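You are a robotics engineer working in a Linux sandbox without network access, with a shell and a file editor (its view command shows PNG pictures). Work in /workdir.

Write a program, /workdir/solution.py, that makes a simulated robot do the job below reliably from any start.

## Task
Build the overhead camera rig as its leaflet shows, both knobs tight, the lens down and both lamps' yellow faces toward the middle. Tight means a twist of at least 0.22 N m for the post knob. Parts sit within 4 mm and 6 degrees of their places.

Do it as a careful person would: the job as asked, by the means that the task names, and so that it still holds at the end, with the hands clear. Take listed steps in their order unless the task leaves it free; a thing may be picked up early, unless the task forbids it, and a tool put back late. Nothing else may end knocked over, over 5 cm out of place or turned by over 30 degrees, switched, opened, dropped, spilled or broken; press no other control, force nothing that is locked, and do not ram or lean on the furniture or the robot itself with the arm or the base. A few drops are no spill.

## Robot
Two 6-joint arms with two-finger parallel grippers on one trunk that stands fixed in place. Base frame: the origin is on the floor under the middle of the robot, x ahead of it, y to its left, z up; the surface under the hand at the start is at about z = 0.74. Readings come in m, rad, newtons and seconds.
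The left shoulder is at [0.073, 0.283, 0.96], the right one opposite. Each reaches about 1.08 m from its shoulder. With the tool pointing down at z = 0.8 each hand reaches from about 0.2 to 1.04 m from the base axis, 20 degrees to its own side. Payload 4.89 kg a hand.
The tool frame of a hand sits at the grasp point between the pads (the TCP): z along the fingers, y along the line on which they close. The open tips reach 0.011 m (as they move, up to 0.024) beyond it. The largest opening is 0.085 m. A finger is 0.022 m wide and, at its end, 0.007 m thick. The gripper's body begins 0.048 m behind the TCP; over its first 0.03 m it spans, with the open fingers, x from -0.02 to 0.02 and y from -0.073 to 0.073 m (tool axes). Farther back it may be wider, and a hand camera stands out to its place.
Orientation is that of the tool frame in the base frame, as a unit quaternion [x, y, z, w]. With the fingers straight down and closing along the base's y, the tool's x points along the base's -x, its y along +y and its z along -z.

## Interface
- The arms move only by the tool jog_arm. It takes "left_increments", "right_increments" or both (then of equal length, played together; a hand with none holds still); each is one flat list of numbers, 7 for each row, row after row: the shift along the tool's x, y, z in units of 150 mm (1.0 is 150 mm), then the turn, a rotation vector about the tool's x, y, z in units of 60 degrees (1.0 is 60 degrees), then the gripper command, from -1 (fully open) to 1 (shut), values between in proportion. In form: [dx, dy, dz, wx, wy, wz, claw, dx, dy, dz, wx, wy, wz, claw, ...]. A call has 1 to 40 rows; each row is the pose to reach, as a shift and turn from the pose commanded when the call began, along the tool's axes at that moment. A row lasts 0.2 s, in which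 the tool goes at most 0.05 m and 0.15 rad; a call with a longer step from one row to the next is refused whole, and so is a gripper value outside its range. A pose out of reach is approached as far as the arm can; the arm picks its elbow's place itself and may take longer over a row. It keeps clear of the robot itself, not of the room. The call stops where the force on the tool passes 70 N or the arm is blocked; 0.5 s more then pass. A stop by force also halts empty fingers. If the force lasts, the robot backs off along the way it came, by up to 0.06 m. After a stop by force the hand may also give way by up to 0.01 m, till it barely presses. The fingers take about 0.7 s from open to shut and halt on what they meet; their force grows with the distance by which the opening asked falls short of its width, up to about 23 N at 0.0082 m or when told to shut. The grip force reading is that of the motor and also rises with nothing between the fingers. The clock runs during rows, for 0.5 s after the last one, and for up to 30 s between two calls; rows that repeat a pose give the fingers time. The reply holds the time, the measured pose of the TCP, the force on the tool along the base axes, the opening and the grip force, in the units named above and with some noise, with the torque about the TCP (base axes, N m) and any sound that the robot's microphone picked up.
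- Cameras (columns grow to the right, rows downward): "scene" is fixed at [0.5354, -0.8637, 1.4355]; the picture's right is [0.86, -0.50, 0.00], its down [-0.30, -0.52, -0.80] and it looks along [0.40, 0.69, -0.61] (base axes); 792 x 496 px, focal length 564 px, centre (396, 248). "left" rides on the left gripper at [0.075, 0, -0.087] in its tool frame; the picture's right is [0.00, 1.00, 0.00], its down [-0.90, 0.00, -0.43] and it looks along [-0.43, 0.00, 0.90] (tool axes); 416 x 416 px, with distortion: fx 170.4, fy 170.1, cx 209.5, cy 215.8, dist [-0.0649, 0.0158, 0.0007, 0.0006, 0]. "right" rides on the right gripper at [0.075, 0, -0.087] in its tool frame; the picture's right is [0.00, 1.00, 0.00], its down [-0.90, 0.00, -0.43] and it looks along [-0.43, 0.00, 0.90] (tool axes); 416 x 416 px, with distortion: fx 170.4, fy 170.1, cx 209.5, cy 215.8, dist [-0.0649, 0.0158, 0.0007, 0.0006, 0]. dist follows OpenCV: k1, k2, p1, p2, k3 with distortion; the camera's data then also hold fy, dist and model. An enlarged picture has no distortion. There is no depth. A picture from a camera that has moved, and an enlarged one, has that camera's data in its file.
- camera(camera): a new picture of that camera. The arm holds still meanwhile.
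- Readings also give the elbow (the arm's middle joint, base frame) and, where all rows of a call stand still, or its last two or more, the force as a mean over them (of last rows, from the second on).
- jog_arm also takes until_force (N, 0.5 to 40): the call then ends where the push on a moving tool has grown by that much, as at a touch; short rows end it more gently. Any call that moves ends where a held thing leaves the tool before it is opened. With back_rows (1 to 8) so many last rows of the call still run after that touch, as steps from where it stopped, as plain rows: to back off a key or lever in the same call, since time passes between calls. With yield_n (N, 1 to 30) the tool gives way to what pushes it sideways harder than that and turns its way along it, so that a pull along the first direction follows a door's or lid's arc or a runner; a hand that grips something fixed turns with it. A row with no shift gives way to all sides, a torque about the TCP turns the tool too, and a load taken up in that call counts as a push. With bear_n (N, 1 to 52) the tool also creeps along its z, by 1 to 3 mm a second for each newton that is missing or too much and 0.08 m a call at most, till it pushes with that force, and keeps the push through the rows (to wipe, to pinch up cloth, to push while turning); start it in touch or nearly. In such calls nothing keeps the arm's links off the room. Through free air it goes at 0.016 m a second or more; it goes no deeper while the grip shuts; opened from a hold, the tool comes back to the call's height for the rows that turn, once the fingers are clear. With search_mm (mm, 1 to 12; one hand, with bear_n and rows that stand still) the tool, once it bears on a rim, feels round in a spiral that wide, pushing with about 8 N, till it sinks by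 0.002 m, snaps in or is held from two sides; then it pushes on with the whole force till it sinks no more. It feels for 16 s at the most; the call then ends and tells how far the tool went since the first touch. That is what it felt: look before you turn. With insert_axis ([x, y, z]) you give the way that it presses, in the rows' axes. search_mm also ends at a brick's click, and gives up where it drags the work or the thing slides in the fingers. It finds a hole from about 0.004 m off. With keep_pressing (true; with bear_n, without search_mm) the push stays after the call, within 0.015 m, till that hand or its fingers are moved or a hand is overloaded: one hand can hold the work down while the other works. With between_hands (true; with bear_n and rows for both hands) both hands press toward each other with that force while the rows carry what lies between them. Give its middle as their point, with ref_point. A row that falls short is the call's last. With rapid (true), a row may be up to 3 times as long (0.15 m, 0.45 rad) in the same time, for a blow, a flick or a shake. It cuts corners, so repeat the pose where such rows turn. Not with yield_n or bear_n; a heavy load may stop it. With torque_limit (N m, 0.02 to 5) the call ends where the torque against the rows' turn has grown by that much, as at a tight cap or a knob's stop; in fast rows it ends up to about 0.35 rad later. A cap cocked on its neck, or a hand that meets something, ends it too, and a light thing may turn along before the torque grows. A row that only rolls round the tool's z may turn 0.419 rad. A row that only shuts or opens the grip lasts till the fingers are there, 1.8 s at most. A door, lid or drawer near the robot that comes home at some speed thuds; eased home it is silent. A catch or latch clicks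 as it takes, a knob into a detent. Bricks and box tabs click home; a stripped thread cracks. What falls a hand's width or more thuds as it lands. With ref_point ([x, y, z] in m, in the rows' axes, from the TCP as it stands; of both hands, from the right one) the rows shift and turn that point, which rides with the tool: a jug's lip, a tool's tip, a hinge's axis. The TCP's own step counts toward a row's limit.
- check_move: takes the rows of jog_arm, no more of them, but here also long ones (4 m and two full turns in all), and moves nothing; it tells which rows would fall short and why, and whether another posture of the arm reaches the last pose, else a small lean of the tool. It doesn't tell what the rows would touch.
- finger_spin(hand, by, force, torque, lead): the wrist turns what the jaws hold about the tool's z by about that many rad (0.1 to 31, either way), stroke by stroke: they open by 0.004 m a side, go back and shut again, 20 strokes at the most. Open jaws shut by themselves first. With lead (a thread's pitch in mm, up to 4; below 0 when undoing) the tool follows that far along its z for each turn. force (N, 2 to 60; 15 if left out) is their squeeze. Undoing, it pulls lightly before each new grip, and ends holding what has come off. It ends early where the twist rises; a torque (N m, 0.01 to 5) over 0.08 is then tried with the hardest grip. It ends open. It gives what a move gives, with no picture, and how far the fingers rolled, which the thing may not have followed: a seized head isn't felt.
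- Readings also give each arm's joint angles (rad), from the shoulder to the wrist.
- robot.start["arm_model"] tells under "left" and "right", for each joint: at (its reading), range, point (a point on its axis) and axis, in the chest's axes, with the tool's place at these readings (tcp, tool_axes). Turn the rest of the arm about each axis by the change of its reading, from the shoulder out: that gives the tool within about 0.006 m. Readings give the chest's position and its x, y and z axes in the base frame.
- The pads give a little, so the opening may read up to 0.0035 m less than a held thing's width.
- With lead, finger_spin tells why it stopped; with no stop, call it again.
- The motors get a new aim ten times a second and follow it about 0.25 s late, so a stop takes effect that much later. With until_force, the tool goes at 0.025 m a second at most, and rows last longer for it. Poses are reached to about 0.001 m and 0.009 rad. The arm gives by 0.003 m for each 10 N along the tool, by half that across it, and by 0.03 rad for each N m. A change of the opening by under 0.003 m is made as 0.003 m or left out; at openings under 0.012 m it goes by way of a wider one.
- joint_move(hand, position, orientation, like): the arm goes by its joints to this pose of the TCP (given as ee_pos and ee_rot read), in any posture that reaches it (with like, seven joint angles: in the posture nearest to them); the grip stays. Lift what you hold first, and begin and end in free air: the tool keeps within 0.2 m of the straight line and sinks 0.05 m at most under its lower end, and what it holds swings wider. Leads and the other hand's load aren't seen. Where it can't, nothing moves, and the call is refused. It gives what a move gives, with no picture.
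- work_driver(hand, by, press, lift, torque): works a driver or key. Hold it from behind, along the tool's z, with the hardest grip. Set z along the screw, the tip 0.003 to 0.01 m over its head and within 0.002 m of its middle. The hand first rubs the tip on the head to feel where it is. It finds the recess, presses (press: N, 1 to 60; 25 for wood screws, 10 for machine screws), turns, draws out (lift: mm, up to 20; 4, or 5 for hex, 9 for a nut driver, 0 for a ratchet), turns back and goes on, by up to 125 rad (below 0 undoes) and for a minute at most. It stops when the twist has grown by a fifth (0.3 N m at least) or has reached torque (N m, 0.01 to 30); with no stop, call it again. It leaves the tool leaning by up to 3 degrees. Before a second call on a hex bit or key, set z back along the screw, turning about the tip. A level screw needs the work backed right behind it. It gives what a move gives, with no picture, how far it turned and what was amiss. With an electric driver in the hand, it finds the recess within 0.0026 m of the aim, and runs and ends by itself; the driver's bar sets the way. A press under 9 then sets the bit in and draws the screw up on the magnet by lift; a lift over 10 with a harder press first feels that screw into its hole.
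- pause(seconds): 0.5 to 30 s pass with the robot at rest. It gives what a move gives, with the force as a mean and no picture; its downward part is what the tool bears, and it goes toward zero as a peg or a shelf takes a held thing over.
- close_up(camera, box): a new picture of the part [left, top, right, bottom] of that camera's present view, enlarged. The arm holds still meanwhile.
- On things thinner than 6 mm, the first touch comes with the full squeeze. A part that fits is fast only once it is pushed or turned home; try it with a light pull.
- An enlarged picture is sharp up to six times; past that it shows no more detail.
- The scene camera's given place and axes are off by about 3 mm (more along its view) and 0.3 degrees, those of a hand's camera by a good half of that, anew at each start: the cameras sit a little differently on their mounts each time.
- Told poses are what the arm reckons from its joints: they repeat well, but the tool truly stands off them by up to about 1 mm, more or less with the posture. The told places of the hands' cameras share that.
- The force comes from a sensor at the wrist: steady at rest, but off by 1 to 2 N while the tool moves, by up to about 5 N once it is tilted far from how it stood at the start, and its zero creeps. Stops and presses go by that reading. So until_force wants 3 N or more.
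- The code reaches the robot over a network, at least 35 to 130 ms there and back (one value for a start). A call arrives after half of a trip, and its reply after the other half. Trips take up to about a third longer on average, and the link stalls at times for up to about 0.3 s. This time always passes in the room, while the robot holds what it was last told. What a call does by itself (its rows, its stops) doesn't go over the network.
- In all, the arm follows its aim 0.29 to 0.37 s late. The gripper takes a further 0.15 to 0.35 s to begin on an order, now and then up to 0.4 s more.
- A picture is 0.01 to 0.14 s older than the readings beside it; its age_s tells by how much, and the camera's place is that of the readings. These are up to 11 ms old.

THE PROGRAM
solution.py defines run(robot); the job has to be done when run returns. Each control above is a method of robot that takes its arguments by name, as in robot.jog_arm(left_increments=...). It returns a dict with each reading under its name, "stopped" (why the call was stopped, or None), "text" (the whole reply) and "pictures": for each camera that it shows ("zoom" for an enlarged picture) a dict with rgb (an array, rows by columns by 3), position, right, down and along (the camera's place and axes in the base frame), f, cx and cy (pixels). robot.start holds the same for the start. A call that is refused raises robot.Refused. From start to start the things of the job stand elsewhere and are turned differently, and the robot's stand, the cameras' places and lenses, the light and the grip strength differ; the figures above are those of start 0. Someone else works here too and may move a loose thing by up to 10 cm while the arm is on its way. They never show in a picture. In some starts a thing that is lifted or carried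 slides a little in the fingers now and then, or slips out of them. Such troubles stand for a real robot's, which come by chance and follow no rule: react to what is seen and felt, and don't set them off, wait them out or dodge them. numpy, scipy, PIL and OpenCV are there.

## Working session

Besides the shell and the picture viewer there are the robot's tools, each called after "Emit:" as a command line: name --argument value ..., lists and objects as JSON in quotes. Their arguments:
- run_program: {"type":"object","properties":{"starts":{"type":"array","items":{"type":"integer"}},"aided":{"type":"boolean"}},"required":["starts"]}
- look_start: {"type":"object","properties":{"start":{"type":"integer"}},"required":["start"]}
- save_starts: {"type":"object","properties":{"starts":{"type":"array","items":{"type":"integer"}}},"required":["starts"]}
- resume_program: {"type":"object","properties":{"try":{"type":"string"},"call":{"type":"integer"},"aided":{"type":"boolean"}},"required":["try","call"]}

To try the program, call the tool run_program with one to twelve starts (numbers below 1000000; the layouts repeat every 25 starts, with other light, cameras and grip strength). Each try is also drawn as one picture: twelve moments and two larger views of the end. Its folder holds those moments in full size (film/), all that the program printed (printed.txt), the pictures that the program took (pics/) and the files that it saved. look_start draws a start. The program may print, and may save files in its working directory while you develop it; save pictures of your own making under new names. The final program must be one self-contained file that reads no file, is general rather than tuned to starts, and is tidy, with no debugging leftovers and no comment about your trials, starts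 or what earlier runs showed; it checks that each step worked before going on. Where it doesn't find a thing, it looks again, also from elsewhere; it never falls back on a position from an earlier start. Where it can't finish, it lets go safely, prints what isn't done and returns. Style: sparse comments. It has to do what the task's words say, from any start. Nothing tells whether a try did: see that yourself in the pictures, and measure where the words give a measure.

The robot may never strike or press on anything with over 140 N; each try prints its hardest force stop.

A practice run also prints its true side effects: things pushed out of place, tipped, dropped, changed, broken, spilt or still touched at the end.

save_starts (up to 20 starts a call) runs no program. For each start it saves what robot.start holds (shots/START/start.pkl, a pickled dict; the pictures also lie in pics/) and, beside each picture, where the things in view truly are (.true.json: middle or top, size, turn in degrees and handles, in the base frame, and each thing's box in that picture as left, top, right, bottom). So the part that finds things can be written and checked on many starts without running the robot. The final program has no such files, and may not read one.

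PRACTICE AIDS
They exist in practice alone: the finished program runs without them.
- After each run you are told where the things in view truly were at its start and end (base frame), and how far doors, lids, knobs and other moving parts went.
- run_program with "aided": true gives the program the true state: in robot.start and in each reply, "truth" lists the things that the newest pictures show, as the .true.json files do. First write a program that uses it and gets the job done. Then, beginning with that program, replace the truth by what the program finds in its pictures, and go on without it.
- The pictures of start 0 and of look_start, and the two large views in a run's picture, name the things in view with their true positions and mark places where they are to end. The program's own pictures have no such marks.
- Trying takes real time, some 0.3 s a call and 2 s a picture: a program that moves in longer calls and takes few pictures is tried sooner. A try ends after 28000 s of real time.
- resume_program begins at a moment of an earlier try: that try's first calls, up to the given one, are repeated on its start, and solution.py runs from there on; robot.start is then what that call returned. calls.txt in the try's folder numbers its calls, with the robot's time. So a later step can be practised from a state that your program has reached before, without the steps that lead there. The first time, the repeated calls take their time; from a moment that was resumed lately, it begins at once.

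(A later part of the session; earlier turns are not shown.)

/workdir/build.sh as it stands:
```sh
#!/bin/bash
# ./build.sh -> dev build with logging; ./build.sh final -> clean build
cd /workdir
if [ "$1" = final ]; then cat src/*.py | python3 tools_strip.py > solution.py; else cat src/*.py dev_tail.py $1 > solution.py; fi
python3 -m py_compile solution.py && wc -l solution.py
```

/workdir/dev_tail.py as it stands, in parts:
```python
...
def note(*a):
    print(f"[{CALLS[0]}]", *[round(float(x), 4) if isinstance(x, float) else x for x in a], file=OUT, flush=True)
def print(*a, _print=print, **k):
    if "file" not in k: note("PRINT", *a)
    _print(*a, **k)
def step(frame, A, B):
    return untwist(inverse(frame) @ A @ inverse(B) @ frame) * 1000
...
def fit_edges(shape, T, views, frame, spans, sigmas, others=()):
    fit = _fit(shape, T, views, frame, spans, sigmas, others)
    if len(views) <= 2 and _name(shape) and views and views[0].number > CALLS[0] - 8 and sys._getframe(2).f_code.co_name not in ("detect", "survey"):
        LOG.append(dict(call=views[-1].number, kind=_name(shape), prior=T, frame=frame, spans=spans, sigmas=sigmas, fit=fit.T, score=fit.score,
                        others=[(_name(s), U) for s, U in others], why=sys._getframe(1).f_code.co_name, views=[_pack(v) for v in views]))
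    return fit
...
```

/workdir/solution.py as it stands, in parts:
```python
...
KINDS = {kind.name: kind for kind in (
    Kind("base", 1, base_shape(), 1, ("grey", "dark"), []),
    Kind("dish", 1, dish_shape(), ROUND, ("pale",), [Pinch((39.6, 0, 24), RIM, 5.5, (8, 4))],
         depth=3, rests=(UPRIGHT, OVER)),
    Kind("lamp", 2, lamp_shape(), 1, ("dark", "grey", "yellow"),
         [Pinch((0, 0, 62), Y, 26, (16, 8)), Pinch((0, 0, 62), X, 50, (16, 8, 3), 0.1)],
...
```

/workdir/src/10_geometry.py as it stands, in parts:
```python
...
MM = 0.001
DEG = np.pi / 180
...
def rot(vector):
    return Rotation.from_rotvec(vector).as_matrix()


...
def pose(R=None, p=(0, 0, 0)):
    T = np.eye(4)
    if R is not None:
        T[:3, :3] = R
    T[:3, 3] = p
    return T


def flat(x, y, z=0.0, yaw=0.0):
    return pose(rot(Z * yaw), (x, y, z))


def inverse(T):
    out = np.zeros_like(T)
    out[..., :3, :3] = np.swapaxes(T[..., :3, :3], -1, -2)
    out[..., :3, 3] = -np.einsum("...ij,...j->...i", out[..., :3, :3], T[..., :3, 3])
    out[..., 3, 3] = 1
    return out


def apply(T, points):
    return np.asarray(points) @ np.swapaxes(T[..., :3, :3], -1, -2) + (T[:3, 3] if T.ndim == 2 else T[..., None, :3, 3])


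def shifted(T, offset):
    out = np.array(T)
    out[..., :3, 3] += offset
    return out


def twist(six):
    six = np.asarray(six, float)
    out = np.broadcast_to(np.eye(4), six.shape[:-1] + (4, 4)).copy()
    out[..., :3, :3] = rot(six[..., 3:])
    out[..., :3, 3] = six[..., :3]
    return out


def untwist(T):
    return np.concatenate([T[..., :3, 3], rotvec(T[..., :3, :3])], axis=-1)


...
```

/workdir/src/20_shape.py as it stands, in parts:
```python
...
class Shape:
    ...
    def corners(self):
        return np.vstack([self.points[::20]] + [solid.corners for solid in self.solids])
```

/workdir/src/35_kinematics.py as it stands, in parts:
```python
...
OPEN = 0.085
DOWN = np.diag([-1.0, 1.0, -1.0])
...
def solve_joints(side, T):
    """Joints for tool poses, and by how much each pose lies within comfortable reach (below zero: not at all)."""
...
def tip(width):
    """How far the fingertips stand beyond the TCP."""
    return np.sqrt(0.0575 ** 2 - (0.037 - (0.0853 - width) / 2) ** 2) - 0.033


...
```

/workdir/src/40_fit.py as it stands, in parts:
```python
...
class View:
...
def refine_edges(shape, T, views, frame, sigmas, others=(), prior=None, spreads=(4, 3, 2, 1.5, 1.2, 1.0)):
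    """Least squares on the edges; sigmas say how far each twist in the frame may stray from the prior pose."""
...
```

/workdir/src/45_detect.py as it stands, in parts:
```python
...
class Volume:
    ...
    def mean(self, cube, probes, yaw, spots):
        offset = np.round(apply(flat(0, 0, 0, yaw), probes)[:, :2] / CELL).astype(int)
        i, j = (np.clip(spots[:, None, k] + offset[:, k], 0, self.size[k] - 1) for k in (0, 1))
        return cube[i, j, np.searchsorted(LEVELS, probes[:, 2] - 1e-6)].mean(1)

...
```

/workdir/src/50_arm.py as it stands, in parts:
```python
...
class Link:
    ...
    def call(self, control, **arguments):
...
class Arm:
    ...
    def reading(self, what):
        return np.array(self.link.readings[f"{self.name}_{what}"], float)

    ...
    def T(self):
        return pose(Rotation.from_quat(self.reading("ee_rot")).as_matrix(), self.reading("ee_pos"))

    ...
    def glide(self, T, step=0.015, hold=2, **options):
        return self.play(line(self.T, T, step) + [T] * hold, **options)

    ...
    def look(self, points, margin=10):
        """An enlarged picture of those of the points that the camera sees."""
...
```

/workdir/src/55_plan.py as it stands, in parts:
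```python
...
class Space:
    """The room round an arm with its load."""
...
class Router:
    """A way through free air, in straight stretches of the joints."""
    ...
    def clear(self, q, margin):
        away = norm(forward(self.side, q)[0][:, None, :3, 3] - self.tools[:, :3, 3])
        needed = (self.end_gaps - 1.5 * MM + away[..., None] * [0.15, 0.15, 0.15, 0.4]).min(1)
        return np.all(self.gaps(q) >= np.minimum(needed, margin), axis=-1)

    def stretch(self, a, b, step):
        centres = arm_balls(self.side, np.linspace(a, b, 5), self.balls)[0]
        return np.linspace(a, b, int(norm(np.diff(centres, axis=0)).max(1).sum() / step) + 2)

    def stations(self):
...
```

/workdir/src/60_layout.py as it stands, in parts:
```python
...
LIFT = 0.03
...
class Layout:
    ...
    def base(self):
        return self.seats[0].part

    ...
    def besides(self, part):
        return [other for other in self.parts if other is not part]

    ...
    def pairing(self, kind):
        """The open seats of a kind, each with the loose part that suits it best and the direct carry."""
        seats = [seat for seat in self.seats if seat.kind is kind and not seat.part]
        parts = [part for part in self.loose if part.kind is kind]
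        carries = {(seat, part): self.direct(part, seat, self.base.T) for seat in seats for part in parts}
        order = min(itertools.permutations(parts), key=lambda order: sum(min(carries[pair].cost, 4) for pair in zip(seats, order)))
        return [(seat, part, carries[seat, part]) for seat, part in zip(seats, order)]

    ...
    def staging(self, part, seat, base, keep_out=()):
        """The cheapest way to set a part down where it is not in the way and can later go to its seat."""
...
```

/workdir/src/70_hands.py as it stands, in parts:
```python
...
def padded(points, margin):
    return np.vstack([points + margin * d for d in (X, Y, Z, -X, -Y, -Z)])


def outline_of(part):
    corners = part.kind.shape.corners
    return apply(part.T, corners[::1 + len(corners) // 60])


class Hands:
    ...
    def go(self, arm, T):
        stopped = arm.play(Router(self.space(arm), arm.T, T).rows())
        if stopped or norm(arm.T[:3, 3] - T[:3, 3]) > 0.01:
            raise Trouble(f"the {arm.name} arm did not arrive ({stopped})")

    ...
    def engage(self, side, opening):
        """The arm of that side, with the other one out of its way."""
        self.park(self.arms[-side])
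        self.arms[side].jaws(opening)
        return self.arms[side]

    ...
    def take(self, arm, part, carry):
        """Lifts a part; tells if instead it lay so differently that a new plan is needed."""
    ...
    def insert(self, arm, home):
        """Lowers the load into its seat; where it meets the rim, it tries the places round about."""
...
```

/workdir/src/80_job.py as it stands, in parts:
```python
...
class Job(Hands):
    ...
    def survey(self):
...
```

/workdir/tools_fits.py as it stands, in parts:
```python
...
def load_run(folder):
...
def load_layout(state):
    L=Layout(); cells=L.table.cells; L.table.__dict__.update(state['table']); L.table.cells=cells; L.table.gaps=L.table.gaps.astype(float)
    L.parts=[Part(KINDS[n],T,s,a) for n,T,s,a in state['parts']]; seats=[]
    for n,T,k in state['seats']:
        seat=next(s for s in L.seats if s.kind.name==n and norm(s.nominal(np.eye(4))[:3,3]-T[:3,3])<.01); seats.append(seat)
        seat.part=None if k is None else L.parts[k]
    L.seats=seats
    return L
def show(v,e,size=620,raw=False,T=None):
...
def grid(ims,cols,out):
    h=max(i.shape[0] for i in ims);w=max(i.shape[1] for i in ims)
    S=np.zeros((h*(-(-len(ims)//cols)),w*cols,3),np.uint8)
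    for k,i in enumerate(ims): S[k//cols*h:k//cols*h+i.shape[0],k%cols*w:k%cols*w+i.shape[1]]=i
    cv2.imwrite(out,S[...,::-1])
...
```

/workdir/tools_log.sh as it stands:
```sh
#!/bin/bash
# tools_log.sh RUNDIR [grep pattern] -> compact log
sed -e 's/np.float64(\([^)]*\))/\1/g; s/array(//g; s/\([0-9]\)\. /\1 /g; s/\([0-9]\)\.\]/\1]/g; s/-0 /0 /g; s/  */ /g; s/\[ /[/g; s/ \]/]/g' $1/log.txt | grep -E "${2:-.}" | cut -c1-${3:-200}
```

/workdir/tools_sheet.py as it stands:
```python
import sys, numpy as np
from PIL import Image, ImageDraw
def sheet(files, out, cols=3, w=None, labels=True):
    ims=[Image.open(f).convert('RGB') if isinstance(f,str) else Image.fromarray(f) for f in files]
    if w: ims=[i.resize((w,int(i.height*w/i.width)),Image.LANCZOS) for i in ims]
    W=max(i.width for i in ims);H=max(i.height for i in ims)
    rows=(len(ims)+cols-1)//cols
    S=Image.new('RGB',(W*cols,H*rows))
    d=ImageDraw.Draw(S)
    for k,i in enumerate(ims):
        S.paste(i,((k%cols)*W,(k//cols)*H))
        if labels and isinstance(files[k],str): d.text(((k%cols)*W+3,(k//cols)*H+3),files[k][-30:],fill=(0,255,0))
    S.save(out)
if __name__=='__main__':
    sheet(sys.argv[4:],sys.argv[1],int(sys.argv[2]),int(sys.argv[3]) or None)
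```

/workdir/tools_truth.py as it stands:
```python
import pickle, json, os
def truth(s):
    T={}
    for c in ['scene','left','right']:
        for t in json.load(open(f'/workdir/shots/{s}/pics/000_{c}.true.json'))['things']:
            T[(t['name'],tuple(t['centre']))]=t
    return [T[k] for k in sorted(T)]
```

```bash
cd /workdir && ./tools_log.sh runs/015_start2 . 120 | awk -F'[][]' '($2>=212 && $2<=265) || ($2>=378 && $2<=460) || ($2>=1011 && $2<=1042)'; cat > /tmp/d.py <<'E'
import sys; sys.path.insert(0,'/workdir')
from tools_fits import *
D=load_run('runs/015_start0'); ims=[]
for c in (1356,1360,1361):
    e=max((e for e in D['fits'] if e['call']==c),key=lambda e:e['score']); ims.append(show(D['view'][e['views'][-1]],e,520))
D=load_run('runs/015_start2')
for c in (218,234,430):
    e=max((e for e in D['fits'] if c-2<=e['call']<=c),key=lambda e:e['call']); ims.append(show(D['view'][e['views'][-1]],e,520))
grid(ims,3,'/tmp/a.png')
E
python3 /tmp/d.py
```

```text
[212] fixed lamp 0.61 550 [-0.2 -0.5 -1 -1.4 -1.1 1.5] [0 0 0.1]
[212] VERIFY lamp 0.61 1.2 0.1
[212] MOUNT hood 0.34 1 lean [30, 30] t 348.3
[218] fixed lamp 0.62 684 [-1.3 0.1 0.7 6.1 -28.2 -3.4] [0.2 0 0.1]
[222] loose hood [0.55] [-0.2 -0.3 -0.2 0 0 0.9]
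[224] last 0.7 241
[228] grip left 0.0336 0.0336 [-0.6 0 -0.2 4.1 0.9 0.1]
[230] load 0.62 0.62 [-0.6 -0.2 -0.3 -0.3 3 1.8] [-0.6 -0.3 -0.4 0.2 7.3 3.1] 0.0336 [0.7 -0.7 0]
[232] load 0.56 0.56 [0.1 0.3 -0.1 1 2.4 2.7] [0.2 0.3 -0.2 1.7 3.1 3.3] 0.0336 [0.5 0 0.1]
[234] load 0.6 0.58 [0.3 0.3 0 0.2 -3.4 1.9] [0.4 0.2 -0.1 0.6 -2.3 2.4] 0.0336 [0.2 -0.8 0.6]
[237] probe [0 0] [-0.3 -0.1 34.8 1.4 3 0.7] -> 30.0 True
[239] load 0.61 0.61 [0.4 0.2 -0.1 1 2.6 1.5] [0.5 0.2 -0.2 1.9 3.9 2] 0.0336 [0.2 -0.6 -0.5]
[241] probe [-2.2 -0.3] [1.7 0.3 34.7 -1.3 -0.7 -0.7] -> 30.1 True
[243] load 0.61 0.6 [0.5 0.1 -0.2 0.1 1.3 1.2] [0.6 0.1 -0.3 0.6 2.2 1.8] 0.0336 [0.2 -0.5 -0.1]
[246] probe [2.2 0.3] [-2.5 -0.3 35.2 3.2 1 0.2] -> 30.4 True
[248] load 0.59 0.59 [0.4 0.2 -0.2 -0.2 1.4 1.3] [0.6 0.2 -0.3 0.1 2.4 1.7] 0.0336 [0 -0.7 0.3]
[251] probe [-0.9 -2] [0.6 2.1 35.3 -0.6 1.2 1.2] -> 30.4 True
[253] load 0.61 0.61 [0.7 0.1 0.1 0.2 2.5 2] [0.8 0.1 -0.1 0.8 3.7 2.6] 0.0336 [-0.1 -0.6 -0.2]
[255] probe [0.9 2] [-0.8 -2.1 35.2 -1.4 -1.3 -0.6] -> 30.1 True
[257] load 0.66 0.67 [-0.2 0.2 -0.1 -0.9 -5.6 0.3] [-0.2 0.2 0 -0.9 -7 0] 0.0336 [0.5 -0.8 0.2]
[259] probe [1.3 -1.8] [-1.5 1.7 34.9 -1.5 -3.2 -0.6] -> 30.0 True
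[261] load 0.66 0.66 [-0.2 0 0 -0.8 -5.8 -0.5] [-0.2 0 0.1 -0.9 -7.8 -0.9] 0.0336 [0.1 -0.6 -0.2]
[264] probe [-1.3 1.8] [0.8 -2.3 34.9 5 0.3 -0.3] -> 30.2 True
[378] MOUNT hood 0.06 -1 lean [0, 0] t 603.3
[384] fixed lamp 0.65 619 [-0.8 -0.2 1.5 0.8 -9.9 1.8] [0.1 0 0.1]
[388] loose hood [0.71] [1.5 0.7 0.2 0 0 0]
[390] last 0.89 230
[395] grip right 0.0336 0.0336 [-0.3 0.3 -0.4 -2.8 0 2.6]
[397] load 0.86 0.86 [-0.4 1.1 0.1 2.6 -2.5 -2.4] [-0.5 1.1 0.1 3.1 -3.5 -2.7] 0.0336 [-0.1 -0.2 -0.8]
[399] load 0.76 0.76 [-0.2 -1.7 -0.1 0 -0.4 -1.6] [-0.2 -1.7 -0.1 0.2 -0.5 -1.4] 0.0336 [-0.3 -0.3 -0.3]
[401] load 0.76 0.77 [0.2 0.2 0.4 0.7 -1.2 1.5] [0.2 0.2 0.4 1.1 -1.6 1.8] 0.0336 [0.5 0 -0.3]
[404] probe [0 0] [-0.5 -0.6 34.8 4.5 0.8 -0.2] -> 29.0 True
[406] load 0.77 0.77 [0 0.1 0.3 -0.2 -0.2 1.4] [0 0.1 0.4 -0.2 -0.4 1.6] 0.0336 [0.1 0.1 -0.8]
[409] probe [-2.2 -0.3] [1.9 0.3 35.1 -3.4 3.3 -0.2] -> 29.0 True
[411] load 0.76 0.76 [0.2 0 0.3 -0.1 0.4 1.3] [0.2 0 0.3 0 0.5 1.4] 0.0336 [0 0.3 -0.5]
[417] probe [2.2 0.3] [-1.8 -0.5 35.2 0.1 -4.9 -0.2] -> -0.8 True
[424] fixed hood 0.82 527 [1.4 0.1 -0.9 -2.4 3.3 -2] [0 0 0.1]
[424] VERIFY hood 0.82 1.7 0.3
[424] MOUNT hood 0.08 1 lean [0, 0] t 694.4
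[431] fixed lamp 0.58 606 [0.2 0.6 0.9 5 -3.5 -1.2] [0.1 0 0.1]
[435] loose hood [0.72] [-0.8 0.3 -1 0 0 -1.1]
[437] last 0.8 224
[441] grip left 0.0336 0.0336 [0.2 -0.2 -0.6 -1.4 1.4 -3.2]
[443] load 0.7 0.83 [-0.3 0.4 -0.3 -0.2 -18.7 2.8] [-0.5 0.4 -0.3 -0.4 -5.8 2.9] 0.0336 [-0.5 -0.7 0.1]
[445] load 0.75 0.67 [0.3 -0.4 -0.1 0 6.8 -1] [0.5 -0.4 -0.1 0.2 -3.7 -1.1] 0.0336 [-0.5 -0.6 -0.2]
[447] load 0.75 0.75 [0.1 -0.2 -0.1 -0.2 3.2 1.2] [0.2 -0.2 -0.2 0 5 1.4] 0.0336 [0 -0.3 -0.5]
[450] probe [0 0] [0.1 -0.5 35.3 -1.2 -3.3 3.4] -> 29.6 True
[452] load 0.75 0.74 [-0.1 -0.1 0.1 0 4 1.3] [-0.1 -0.1 0.2 0.3 6 1.5] 0.0336 [-0.2 -0.5 -0.6]
[455] probe [-2.2 -0.3] [-2.1 0 34.8 -1.1 -1.3 3.4] -> 29.5 True
[457] load 0.76 0.76 [-0.2 0 0.1 0 3 0.9] [-0.2 0 0.1 0.2 4.3 0.9] 0.0336 [-0.4 -0.2 0.5]
[460] probe [2.2 0.3] [2.4 -0.1 35.2 -1.2 -3.3 3.4] -> 29.1 True
[1011] fixed camera 0.81 814 [-0.1 -0.5 -0.1 -3.1 5.3 2.8] [0.1 0.1 0.1]
[1011] VERIFY camera 0.81 0.5 0.4
[1011] MOUNT microphone 0.0 -1 lean [0, 0] t 2074.2
[1017] fixed bar 0.57 520 [0 1.7 -1.1 1.6 3.8 0.9] [0.1 0.1 0.2]
[1021] loose microphone [0.46] [0.7 0.1 -0.8 0 0 0]
[1023] last 0.73 266
[1027] grip right 0.0172 0.018 [0.6 -0.4 -0.4 -4 -2 0]
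[1029] load 0.8 0.81 [0 -0.3 -0.2 4.9 1 0] [0.2 -0.3 -0.4 5.6 -1.2 0] 0.0172 [0.1 -0.5 -0.4]
[1031] load 0.83 0.83 [-0.1 -0.3 -0.1 3.1 0 0] [0 -0.3 -0.3 3.5 -1.3 0] 0.0172 [0.1 -0.2 -0.8]
[1033] load 0.79 0.79 [0.1 -0.3 -0.1 1.6 1.3 0] [0.2 -0.3 -0.2 1.8 0.4 0] 0.0172 [0.2 0.1 -0.7]
[1035] probe [0 0] [-0.2 0.6 23 -2.2 -1.9 -0.6] -> 1.0 True
[1042] fixed microphone 0.61 376 [-0.9 -0.1 3 0 4.9 -10.6] [0 0 0.1]
[1042] VERIFY microphone 0.61 3.1 0.3
[1042] MOUNT windscreen 0.0 -1 lean [0, 0] t 2133.0Traceback (most recent call last):
  File "/tmp/d.py", line 8, in <module>
    e=max((e for e in D['fits'] if c-2<=e['call']<=c),key=lambda e:e['call']); ims.append(show(D['view'][e['views'][-1]],e,520))
ValueError: max() iterable argument is empty
```

```bash
cd /workdir && sed -i 's/(218,234,430)/(218,234,431)/' /tmp/d.py && python3 /tmp/d.py && echo ok
```

```text
ok
```

View /tmp/a.png

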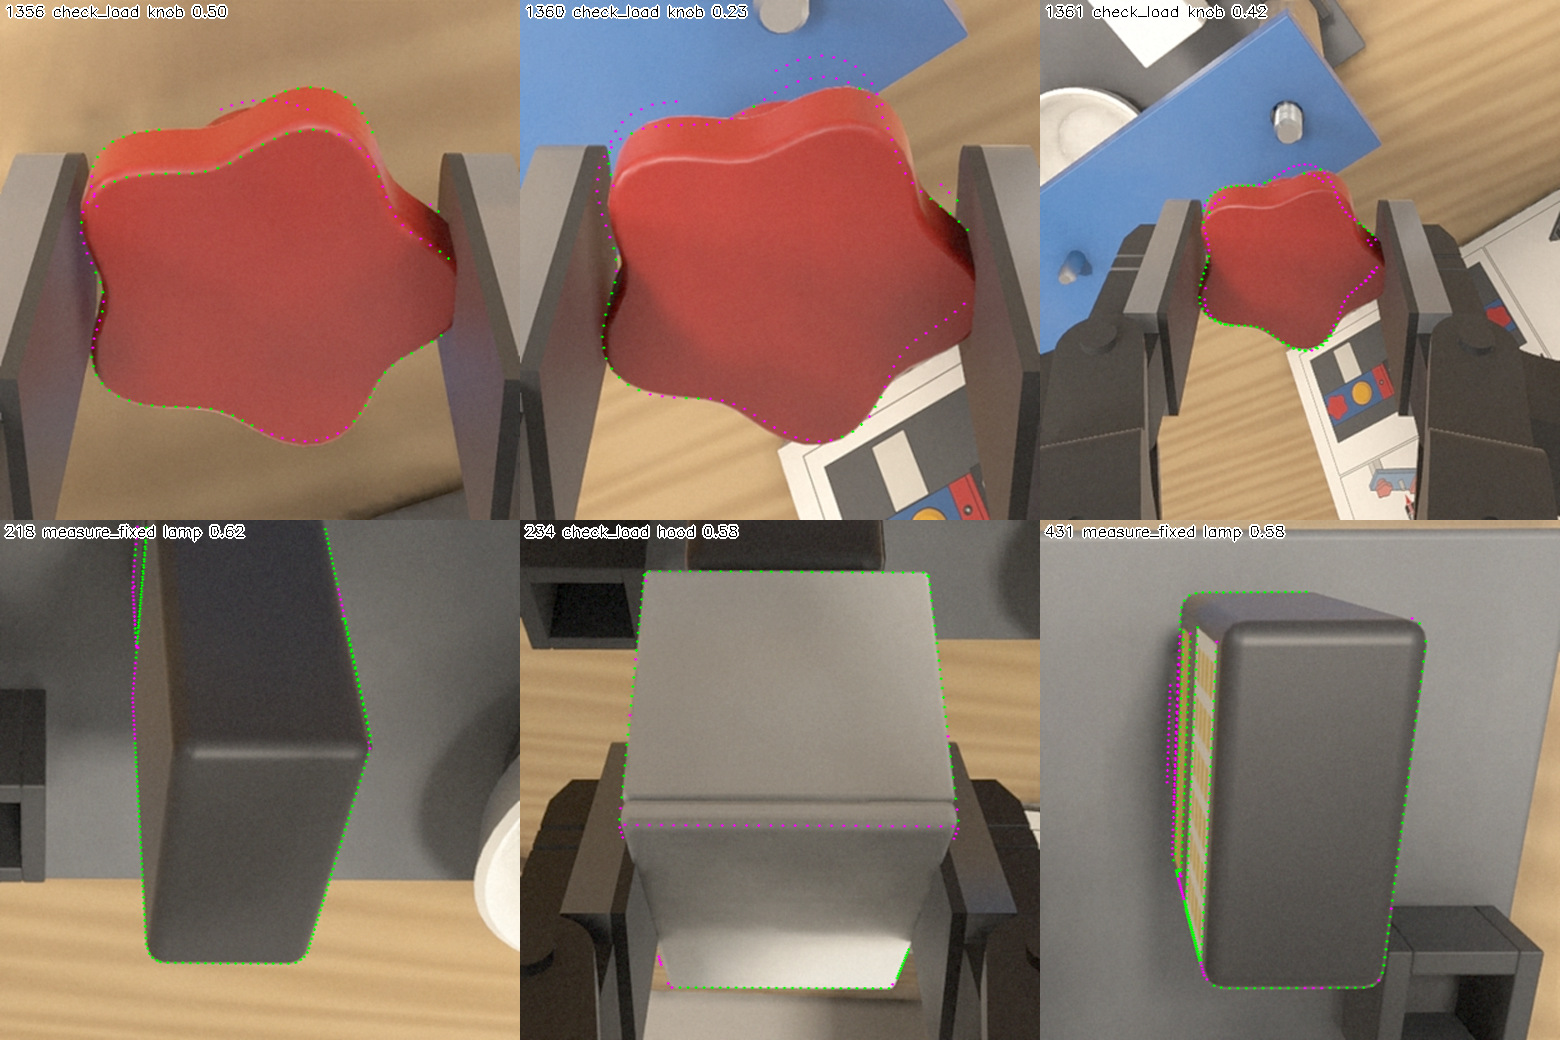

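```bash
cd /workdir && cat > /tmp/d.py <<'E'
import sys; sys.path.insert(0,'/workdir')
from tools_fits import *
for s in (2,4,0):
    D=load_run(f'runs/015_start{s}'); out=[]
    for e in D['fits']:
        if e['why']=='check_load' and e['spans'][0]<.01:
            d=D['views'][e['views'][0]]; t=e['frame']@flat(0,0,-(tip(d['width']*MM)-.008))
            out.append((e['call'],*(untwist(inverse(t)@d['tool'])*1000)))
    out=np.array(out); print(s,len(out),'mean',out[:,1:].mean(0),'sd',out[:,1:].std(0),'max',np.abs(out[:,1:]).max(0))
    if s==2: print(out[(out[:,0]>390)&(out[:,0]<412)])
k=KINDS['knob']
for c in (1356,1360,1364):
    e=[e for e in D['fits'] if e['call']==c][0]; v=D['view'][c]
    e0=[e for e in D['fits'] if e['call']==1356][0]; T=v.tool@inverse(D['view'][1356].tool)@e0['prior']
    fr=e['frame'].copy(); fr[:3,3]=apply(T,k.middle)
    fs=[refine_edges(k.shape,fr@twist([0,0,z,0,a,b])@inverse(fr)@T,[v],fr,[.01,.001,.01,.1,.5,.2]) for a in np.arange(-.4,.41,.1) for b in (-.1,0,.1) for z in (-.004,0,.004)]
    f=max(fs,key=lambda f:f.score); print(c,round(f.score,2),step(fr,f.T,T))
E
python3 /tmp/d.py
```

```text
2 106 mean [ 0.09  0.01  0.03 -0.06 -0.3  -0.02] sd [0.49 0.32 0.19 1.41 2.34 1.25] max [1.73 1.31 0.64 3.85 4.8  2.98]
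[[397.    -0.22   1.3   -0.13  -1.84   1.94   1.37]
 [399.    -0.42  -0.43  -0.35  -0.01   1.46   0.75]
 [401.    -0.19  -0.23   0.03   0.8    0.48   2.04]
 [406.    -0.39  -0.31   0.02  -0.81   1.87   1.43]
 [411.    -0.28  -0.39  -0.04  -0.68   2.8    1.35]]
4 125 mean [-0.33 -0.25  0.53 -1.32 -0.75  0.29] sd [0.41 0.51 0.35 1.12 1.38 0.92] max [2.5  2.02 1.09 5.59 4.88 2.65]
0 135 mean [-0.06 -0.07  0.07  0.06 -0.82  0.19] sd [0.31 0.32 0.19 1.15 1.02 0.84] max [1.03 1.69 0.58 3.35 2.99 2.12]
1356 0.51 [ 0.79  0.26 -0.28  9.5  45.29 12.76]
1360 0.59 [  0.22   0.36  -0.6   -9.69  12.71 109.9 ]
1364 0.6 [ -0.02   0.33  -0.39 -11.74  12.06 108.69]
```

```bash
cd /workdir && cat > exp/settle.py <<'E'

def _work(self):
    L = self.layout
    self.survey()
    arm = self.engage(-1, OPEN)
    def trace(tag, goal):
        out = [untwist(inverse(goal) @ arm.T) * 1000]; ts = [self.link.readings["t"]]
        for k in range(2):
            r = self.link.call("close_up", camera=arm.name, box=[100, 100, 200, 200]); v = View(r["pictures"]["zoom"], arm.name)
            out.append(untwist(inverse(goal) @ v.told @ inverse(arm.told_mount)) * 1000); ts.append(r.get("t", -1))
        for k in range(3):
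            self.link.call("pause", seconds=0.5); out.append(untwist(inverse(goal) @ arm.T) * 1000); ts.append(self.link.readings["t"])
        note(tag, *[f"\n   {t - ts[0]:.2f} {o}" for t, o in zip(ts, out)])
    A = pose(DOWN, (0.7, -0.3, 0.95)); B = pose(rot(Z * 1.0) @ DOWN, (0.8, -0.1, 0.92))
    self.go(arm, A); trace("go A", A)
    self.go(arm, B); trace("go B", B)
    C = shifted(B, Z * 0.03); arm.glide(C, step=0.008); trace("lift", C)
    arm.glide(B, step=0.005, until_force=6); trace("down", B)
    C = shifted(B, Y * 0.056); self.go(arm, C); trace("side", C)
    note([k for k in self.link.robot.close_up(camera="left", box=[100, 100, 200, 200])])
Job.work = _work
TRIES = 1
E
./build.sh exp/settle.py
```

```text
2156 solution.py
```

Emit:
run_program --starts '[2]' --aided true

```text
start 2: the program ran to its end; ended at 92 s after 83 calls; force stops 0; side effects: none; picture: runs/016_start2/film.png
truly, at the start (base frame, m): rig base middle [0.879, -0.161, 0.76], turned -83.0 degrees; prop dish middle [1.092, -0.409, 0.756], turned -77.0 degrees; cross bar middle [0.703, -0.081, 0.754], turned -91.0 degrees; square post middle [0.795, 0.219, 0.75], turned -88.0 degrees; camera cradle middle [0.761, -0.437, 0.75], turned -86.0 degrees; pocket camera middle [0.907, -0.428, 0.766], turned 102.0 degrees; diffuser hood middle [0.944, 0.195, 0.756], turned 174.0 degrees; microphone middle [0.743, -0.328, 0.773], turned 75.0 degrees; video lamp middle [0.928, 0.066, 0.781], turned 104.0 degrees; microphone windscreen middle [0.686, -0.433, 0.761], turned 5.0 degrees; diffuser hood middle [0.786, 0.291, 0.756], turned -91.0 degrees; square post middle [0.793, 0.175, 0.75], turned -90.0 degrees; video lamp middle [0.801, 0.121, 0.781], turned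 -149.0 degrees; post knob middle [1.079, -0.317, 0.75], turned 93.0 degrees; post knob middle [0.894, -0.536, 0.75], turned -29.0 degrees; chili relish pot middle [0.677, 0.41, 0.758], turned -90.0 degrees
truly, at the end (base frame, m): rig base middle [0.879, -0.161, 0.76], turned -83.0 degrees; prop dish middle [1.092, -0.409, 0.756], turned -77.0 degrees; cross bar middle [0.703, -0.081, 0.754], turned -91.0 degrees; square post middle [0.795, 0.219, 0.75], turned -88.0 degrees; camera cradle middle [0.761, -0.437, 0.75], turned -86.0 degrees; pocket camera middle [0.907, -0.428, 0.766], turned 102.0 degrees; diffuser hood middle [0.944, 0.195, 0.756], turned 174.0 degrees; microphone middle [0.743, -0.328, 0.773], turned 75.0 degrees; video lamp middle [0.928, 0.066, 0.781], turned 104.0 degrees; microphone windscreen middle [0.686, -0.433, 0.761], turned 5.0 degrees; diffuser hood middle [0.786, 0.291, 0.756], turned -91.0 degrees; square post middle [0.793, 0.175, 0.75], turned -90.0 degrees; video lamp middle [0.801, 0.121, 0.781], turned -149.0 degrees; post knob middle [1.079, -0.317, 0.75], turned 93.0 degrees; post knob middle [0.894, -0.536, 0.75], turned -29.0 degrees; camera rig leaflet middle [1.106, 0.097, 0.873], turned -94.0 degrees
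```

```bash
cd /workdir && ./tools_log.sh runs/016_start2 . 400
```

```text
[50] found 15
[58] go A 
 0.00 [-0.2 -1 -0.1 8 0 -2] 
 -67.30 [-0.7 -0.7 -0.5 7.3 -0.5 -0.7] 
 -67.30 [-0.6 -0.6 -0.5 7.4 -0.6 -0.7] 
 1.20 [-0.1 -0.8 -0.3 8 0 -2] 
 2.20 [-0.1 -0.8 -0.3 8 0 -2] 
 3.20 [-0.1 -0.8 -0.2 8 0 -2]
[64] go B 
 0.00 [-0.3 0.3 -0.6 0.2 -4.5 2.9] 
 -73.30 [0.6 -0.1 -0.8 0.1 -3.3 3.3] 
 -73.30 [0.7 -0.1 -0.8 0.1 -3.4 3.6] 
 1.20 [-0.2 0.2 -0.6 0.2 -4.5 2.9] 
 2.20 [-0.2 0.2 -0.6 0.2 -4.5 2.9] 
 3.30 [-0.2 0.2 -0.6 0.2 -4.5 2.9]
[70] lift 
 0.00 [0 0.4 -0.3 -5.4 1.6 -6] 
 -78.50 [0.4 0.2 -0.4 -4 2.7 -5.1] 
 -78.50 [0.4 0.2 -0.5 -4 2.8 -5.1] 
 1.20 [0 0.4 -0.3 -5.4 1.6 -6] 
 2.30 [0 0.4 -0.3 -5.4 1.6 -6] 
 3.30 [0 0.4 -0.3 -5.4 1.6 -6]
[76] down 
 0.00 [0.1 -0.8 0 0.2 -4.5 2.9] 
 -84.40 [0.7 -0.8 -0.3 0.8 -3.7 3.4] 
 -84.40 [0.7 -0.8 -0.3 0.8 -3.7 3.4] 
 1.20 [0.1 -0.8 -0.1 0.2 -4.5 2.9] 
 2.20 [0.1 -0.8 -0.1 0.2 -4.5 2.9] 
 3.30 [0.1 -0.8 -0.1 0.2 -4.5 2.9]
[82] side 
 0.00 [-0.3 -0.1 0.4 8 2.1 2.9] 
 -89.20 [0.3 -0.2 0.2 8.1 1.7 3.7] 
 -89.20 [0.4 -0.3 0.2 8.1 1.7 3.7] 
 1.20 [-0.2 -0.3 0.3 8 2.1 2.9] 
 2.30 [-0.1 -0.2 0.3 8 2.1 2.9] 
 3.30 [-0.1 -0.2 0.3 8 2.1 2.9]
[82] ['stopped', 'text', '3.91 times; it has an f, cx and cy of its own', 'truth', 'pictures']
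[82] cpu 27.6182
```

```bash
cd /workdir && ls runs/016_start2/pics | tail -8; for f in $(ls runs/016_start2/pics/*.json | grep -v true | tail -7 | head -3); do cat $f | tr -d '\n ' | cut -c1-600; echo; done; cat start0/pics/000_left.json | tr -d '\n ' | cut -c1-600
```

```text
083_zoom.json
083_zoom.png
089_zoom.json
089_zoom.png
090_zoom.json
090_zoom.png
095_zoom.json
095_zoom.png
{"position":[0.7608,-0.1638,1.0372],"right":[-0.8449,0.5349,0.0036],"down":[0.4845,0.7625,0.4288],"along":[0.2266,0.3639,-0.9034],"f":666.4,"cx":451.9,"cy":477.7,"age_s":0.123}

{"position":[0.7608,-0.1638,1.0373],"right":[-0.8449,0.5349,0.0036],"down":[0.4845,0.7625,0.4287],"along":[0.2266,0.3639,-0.9035],"f":666.4,"cx":451.9,"cy":477.7,"age_s":0.126}

{"position":[0.7603,-0.1645,1.0066],"right":[-0.8403,0.5421,-0.0012],"down":[0.4878,0.7571,0.4345],"along":[0.2365,0.3646,-0.9007],"f":666.4,"cx":451.9,"cy":477.7,"age_s":0.107}

{"position":[0.5535,0.338,1.1622],"right":[-0.0031,1.0,-0.0002],"down":[0.9022,0.0029,0.4313],"along":[0.4313,0.0012,-0.9022],"f":170.4,"cx":209.5,"cy":215.8,"fy":170.1,"dist":[-0.0649,0.0158,0.0007,0.0006,0],"model":"radial","age_s":0.084}
```

```bash
cd /workdir && cat > exp/settle.py <<'E'

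def _work(self):
    L = self.layout
    self.survey()
    arm = self.engage(-1, OPEN)
    part = next(p for p in L.parts if p.kind.name == "cradle")
    A = pose(DOWN, part.middle + [-0.02, 0, 0.06]); rng = np.random.default_rng(0); out = []
    for k in range(16):
        self.go(arm, A @ twist(rng.normal(0, 1, 6) * [.006, .006, .006, .01, .01, .02]))
        v = arm.look(padded(outline_of(part), 0.008))
        f = fit_edges(part.kind.shape, part.T, [v], pose(None, part.middle), [.003, .003, 0, 0, 0, .03], [.01, .01, .01, .003, .003, .05])
        out.append(dict(ee=arm.T, cam=v.tool, fit=f.T, q=arm.reading("joint angles"), score=f.score))
    pickle.dump(out, open("pose.pkl", "wb"))
    note(arm.link.readings["text"])
Job.work = _work
TRIES = 1
E
./build.sh exp/settle.py
```

```text
2150 solution.py
```

Emit:
run_program --starts '[2]' --aided true

```text
start 2: the program ran to its end; ended at 95 s after 84 calls; force stops 0; side effects: none; picture: runs/017_start2/film.png
truly, at the start (base frame, m): rig base middle [0.879, -0.161, 0.76], turned -83.0 degrees; prop dish middle [1.092, -0.409, 0.756], turned -77.0 degrees; cross bar middle [0.703, -0.081, 0.754], turned -91.0 degrees; square post middle [0.795, 0.219, 0.75], turned -88.0 degrees; camera cradle middle [0.761, -0.437, 0.75], turned -86.0 degrees; pocket camera middle [0.907, -0.428, 0.766], turned 102.0 degrees; diffuser hood middle [0.944, 0.195, 0.756], turned 174.0 degrees; microphone middle [0.743, -0.328, 0.773], turned 75.0 degrees; video lamp middle [0.928, 0.066, 0.781], turned 104.0 degrees; microphone windscreen middle [0.686, -0.433, 0.761], turned 5.0 degrees; diffuser hood middle [0.786, 0.291, 0.756], turned -91.0 degrees; square post middle [0.793, 0.175, 0.75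], turned -90.0 degrees; video lamp middle [0.801, 0.121, 0.781], turned -149.0 degrees; post knob middle [1.079, -0.317, 0.75], turned 93.0 degrees; post knob middle [0.894, -0.536, 0.75], turned -29.0 degrees; chili relish pot middle [0.677, 0.41, 0.758], turned -90.0 degrees
truly, at the end (base frame, m): rig base middle [0.879, -0.161, 0.76], turned -83.0 degrees; prop dish middle [1.092, -0.409, 0.756], turned -77.0 degrees; cross bar middle [0.703, -0.081, 0.754], turned -91.0 degrees; square post middle [0.795, 0.219, 0.75], turned -88.0 degrees; camera cradle middle [0.761, -0.437, 0.75], turned -86.0 degrees; pocket camera middle [0.907, -0.428, 0.766], turned 102.0 degrees; diffuser hood middle [0.944, 0.195, 0.756], turned 174.0 degrees; microphone middle [0.743, -0.328, 0.773], turned 75.0 degrees; video lamp middle [0.928, 0.066, 0.781], turned 104.0 degrees; microphone windscreen middle [0.686, -0.433, 0.761], turned 5.0 degrees; diffuser hood middle [0.786, 0.291, 0.756], turned -91.0 degrees; square post middle [0.793, 0.175, 0.75], turned -90.0 degrees; video lamp middle [0.801, 0.121, 0.781], turned -149.0 degrees; post knob middle [1.079, -0.317, 0.75], turned 93.0 degrees; post knob middle [0.894, -0.536, 0.75], turned -29.0 degrees; artichoke fritter middle [0.677, 0.58, 0.758], turned -73.0 degrees
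```

```bash
cd /workdir && ./tools_log.sh runs/017_start2 . 200 | grep -v '^left' | head -14; python3 - <<'E'
from dev_common import *
o=pickle.load(open('runs/017_start2/pose.pkl','rb'))
a=np.array([d['fit'][:3,3] for d in o])*1000; b=np.array([(d['ee']@inverse(d['cam'])@d['fit'])[:3,3] for d in o])*1000
print('via camera',a.mean(0),a.std(0),' via ee',b.mean(0),b.std(0))
print(np.c_[a-a.mean(0),b-b.mean(0)][:8]); print([np.round(d['ee'][:3,3]*1000,3) for d in o[:2]],o[0]['q'].tolist())
E
```

```text
[50] found 15
[84] t: 94.5
right_ee_pos: [0.7427, -0.4274, 0.812]
right_ee_rot: [0.009, 1.0, 0.002, 0.0]
right_ft_force: [0.4, -0.1, -0.5]
right_mean force: [-0.01, 0.17, -0.41]
right_ft_torque: [0.0, 0.05, -0.01]
right_grip_width: 0.0852
right_gripper_force: 0.0
right_joint angles: [-0.209, 0.66, 0.0, 1.574, 2.232, 1.567, -0.192]
right_elbow: [0.3159, -0.4671, 1.296]
right joints allow a turn about the tool's z of: [3.142, -2.793]
chest position: [0.0002, 0.0001, 0.9599]
chest axes: [[1.0, 0.0, 0.0], [0.0, 1.0, 0.0], [0.0, 0.0, 1.0]]
via camera [ 761.78 -436.85  739.72] [0.14 0.14 0.11]  via ee [ 761.53 -436.88  739.41] [0.14 0.08 0.11]
[[ 0.15  0.02 -0.01  0.01 -0.17  0.05]
 [ 0.34 -0.03 -0.15 -0.24  0.03 -0.14]
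 [ 0.   -0.11  0.02 -0.21 -0.01 -0.05]
 [-0.08  0.03  0.12 -0.19 -0.12  0.05]
 [-0.04  0.2  -0.01 -0.04  0.12  0.06]
 [-0.12  0.04 -0.12 -0.   -0.09  0.05]
 [-0.18 -0.04  0.21  0.1  -0.01  0.14]
 [-0.1  -0.   -0.06  0.01  0.07 -0.02]]
[array([ 740.1, -437.2,  804.9]), array([ 733.4, -431.8,  814. ])] [-0.225, 0.665, 0.0, 1.59, 2.258, 1.566, -0.218]
```

```bash
cd /workdir && ./tools_log.sh runs/015_start2 . 150 | awk -F'[][]' '($2>=764 && $2<=792)'; cat > /tmp/d.py <<'E'
import sys,time; sys.path.insert(0,'/workdir')
from tools_fits import *
class FakeArm:
    def __init__(s,side,T,width=.085,load=None,held=None): s.side,s.T,s.width,s.load,s.held=side,T,width,load,held
    balls=Arm.balls; joints=Arm.joints
for s,c in ((2,764),(0,1232)):
    D=load_run(f'runs/015_start{s}'); L=load_layout(D['states'][c])
    seat,part,carry=L.pairing(KINDS['knob'])[0]
    cost,first,place=L.staging(part,seat,L.base.T)
    print(s,'knob',part.middle,'base',L.base.T[:3,3],'place',place[:3,3],'side',first.side,'take z',first.take[:3,2],'y',first.take[:3,1],'put z',first.put[:3,2])
    arm=FakeArm(first.side,shifted(first.take,Z*LIFT),first.width,part,inverse(first.take)@part.T)
    other=FakeArm(-first.side,pose(DOWN,(0.44,-first.side*.6,1.06)))
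    sp=Space(arm,L.table,L.besides(part),other); r=Router(sp,arm.T,shifted(first.put,Z*.043))
    print('ends',r.ends/DEG,r.end_gaps*1000, solve_joints(first.side,r.tools)[1])
    st=r.stations(); 
    for m in sp.margins:
        ok=r.clear(st,m); t=time.time(); w=r.corners(m)
        print(m,len(st),ok.sum(),None if w is None else len(w),round(time.time()-t,1),'from start',sum(r.clear(r.stretch(r.ends[0],q,.012),m).all() for q in st[ok]),'from end',sum(r.clear(r.stretch(r.ends[1],q,.012),m).all() for q in st[ok]))
E
python3 /tmp/d.py
```

```text
[764] fixed bar 0.82 1100 [-0.1 0.2 -0.8 -1.8 0.8 5.2] [0.1 0.2 0.3]
[764] VERIFY bar 0.82 0.9 0.3
[764] STAGE knob 1.4415
[770] loose knob [0.4] [0.5 -0.1 -0.7 0 0 -6.2]
[772] last 0.53 173
[776] grip right 0.038 0.0384 [0.2 -0.2 -0.5 -3.4 -4.2 1.2]
[778] load 0.6 0.64 [-0.5 -0.8 -0.7 4.6 6.5 -4.5] [0 -0.8 -1.4 7.6 10.4 -6] 0.038 [0.1 -1.3 0.1]
[778] PRINT Trouble: there is no free way
[780] load 0.64 0.64 [0.1 0 0.1 2.1 2.9 -1.9] [0.2 0 0 2.8 3.8 -2.5] 0.038 [0.2 -1.6 -0.9]
[782] load 0.63 0.63 [-0.1 1.2 0.1 1.2 4.8 -0.6] [-0.1 1.3 0.1 2.2 5.9 -0.3] 0.038 [1.9 0.3 -0.3]
[784] load 0.59 0.61 [-0.1 -0.1 0.3 0.8 0.9 -0.7] [-0.4 -0.1 0.8 0.7 0.6 -1.5] 0.038 [1.1 0.7 0.3]
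[785] set down 0.0001 [2.1 0.2 1.5]
[792] loose knob [0.38] [2.5 -1.1 -1.2 0 0 1.7]
2 knob [ 1.08 -0.32  0.75] base [ 0.8  -0.11  0.74] place [0.81 0.14 0.74] side -1 take z [ 0.5   0.41 -0.77] y [-0.63  0.78 -0.  ] put z [ 0.61  0.2  -0.77]
ends [[ -8.67  79.26  26.37  29.4   28.45 -40.22]
 [ 30.76  61.64  64.13  39.3   -8.16   9.84]] [[ 29.7   29.7  854.6   49.7 ]
 [ 13.52  43.   414.64  63.  ]] [0.01 0.11]
0.04 408 198 None 2.6 from start 63 from end 13
0.022 408 248 None 3.1 from start 107 from end 18
0.01 408 289 None 3.1 from start 140 from end 43
0 knob [ 1.05 -0.18  0.75] base [ 0.83 -0.04  0.74] place [ 0.69 -0.04  0.74] side -1 take z [ 0.39  0.51 -0.77] y [-0.8   0.61 -0.  ] put z [ 0.38  0.52 -0.77]
ends [[ -1.77  78.07  28.18  25.99  31.55 -47.02]
 [ 11.69  41.57 107.06  31.82  25.64 -34.89]] [[ 48.26  28.96 812.23  48.96]
 [ 60.    43.   603.09  63.  ]] [0.01 0.14]
0.04 394 226 None 2.4 from start 23 from end 150
0.022 394 264 None 2.6 from start 62 from end 183
0.01 394 295 None 2.8 from start 119 from end 206
```

```bash
cd /workdir && cat > /tmp/d.py <<'E'
import sys; sys.path.insert(0,'/workdir')
from dev_dims2 import *
from collections import defaultdict
S=defaultdict(list); ims=[]
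for s in (2,4,0):
    D=load_run(f'runs/015_start{s}')
    for e in D['fits']:
        if e['why']!='check_load' or e['spans'][0]<.01: S[e['kind'],e['why']].append(e['score'])
    if s==2:
        for c in (1042,1021,1033):
            e=max((e for e in D['fits'] if c-1<=e['call']<=c),key=lambda e:e['score']); ims+=[show(D['view'][n],e,520) for n in e['views']]
        e=[e for e in D['fits'] if e['call']==1048][0]; ims+=[show(D['view'][e['views'][0]],e,520)]
for k in KINDS: print(k,*[f"| {w[:7]} {np.percentile(S[k,w],[0,20,50]).round(2)}" for w in ('check_load','measure_fixed','fit_resting') if S[k,w]])
grid(ims[:6],3,'/tmp/a.png')
E
python3 /tmp/d.py
```

```text
base | measure [0.42 0.47 0.53] | fit_res [0.54 0.54 0.54]
dish | check_l [0.32 0.48 0.52] | measure [0.41 0.46 0.55] | fit_res [0.4  0.49 0.53]
lamp | check_l [0.57 0.66 0.75] | measure [0.56 0.59 0.62] | fit_res [0.4  0.51 0.58]
hood | check_l [0.54 0.62 0.68] | measure [0.64 0.71 0.78] | fit_res [0.61 0.68 0.74]
post | check_l [0.61 0.76 0.8 ] | measure [0.39 0.54 0.66] | fit_res [0.42 0.53 0.57]
bar | check_l [0.73 0.77 0.8 ] | measure [0.57 0.66 0.78] | fit_res [0.73 0.79 0.8 ]
knob | check_l [0.23 0.47 0.56] | measure [0.06 0.43 0.62] | fit_res [0.4  0.42 0.48]
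cradle | check_l [0.56 0.58 0.6 ] | measure [0.62 0.63 0.64] | fit_res [0.61 0.65 0.67]
camera | check_l [0.57 0.77 0.78] | measure [0.81 0.81 0.81] | fit_res [0.45 0.5  0.63]
microphone | check_l [0.77 0.79 0.8 ] | measure [0.61 0.64 0.66] | fit_res [0.55 0.58 0.64]
windscreen | check_l [0.49 0.51 0.55] | measure [0.65 0.67 0.71] | fit_res [0.46 0.48 0.51]
```

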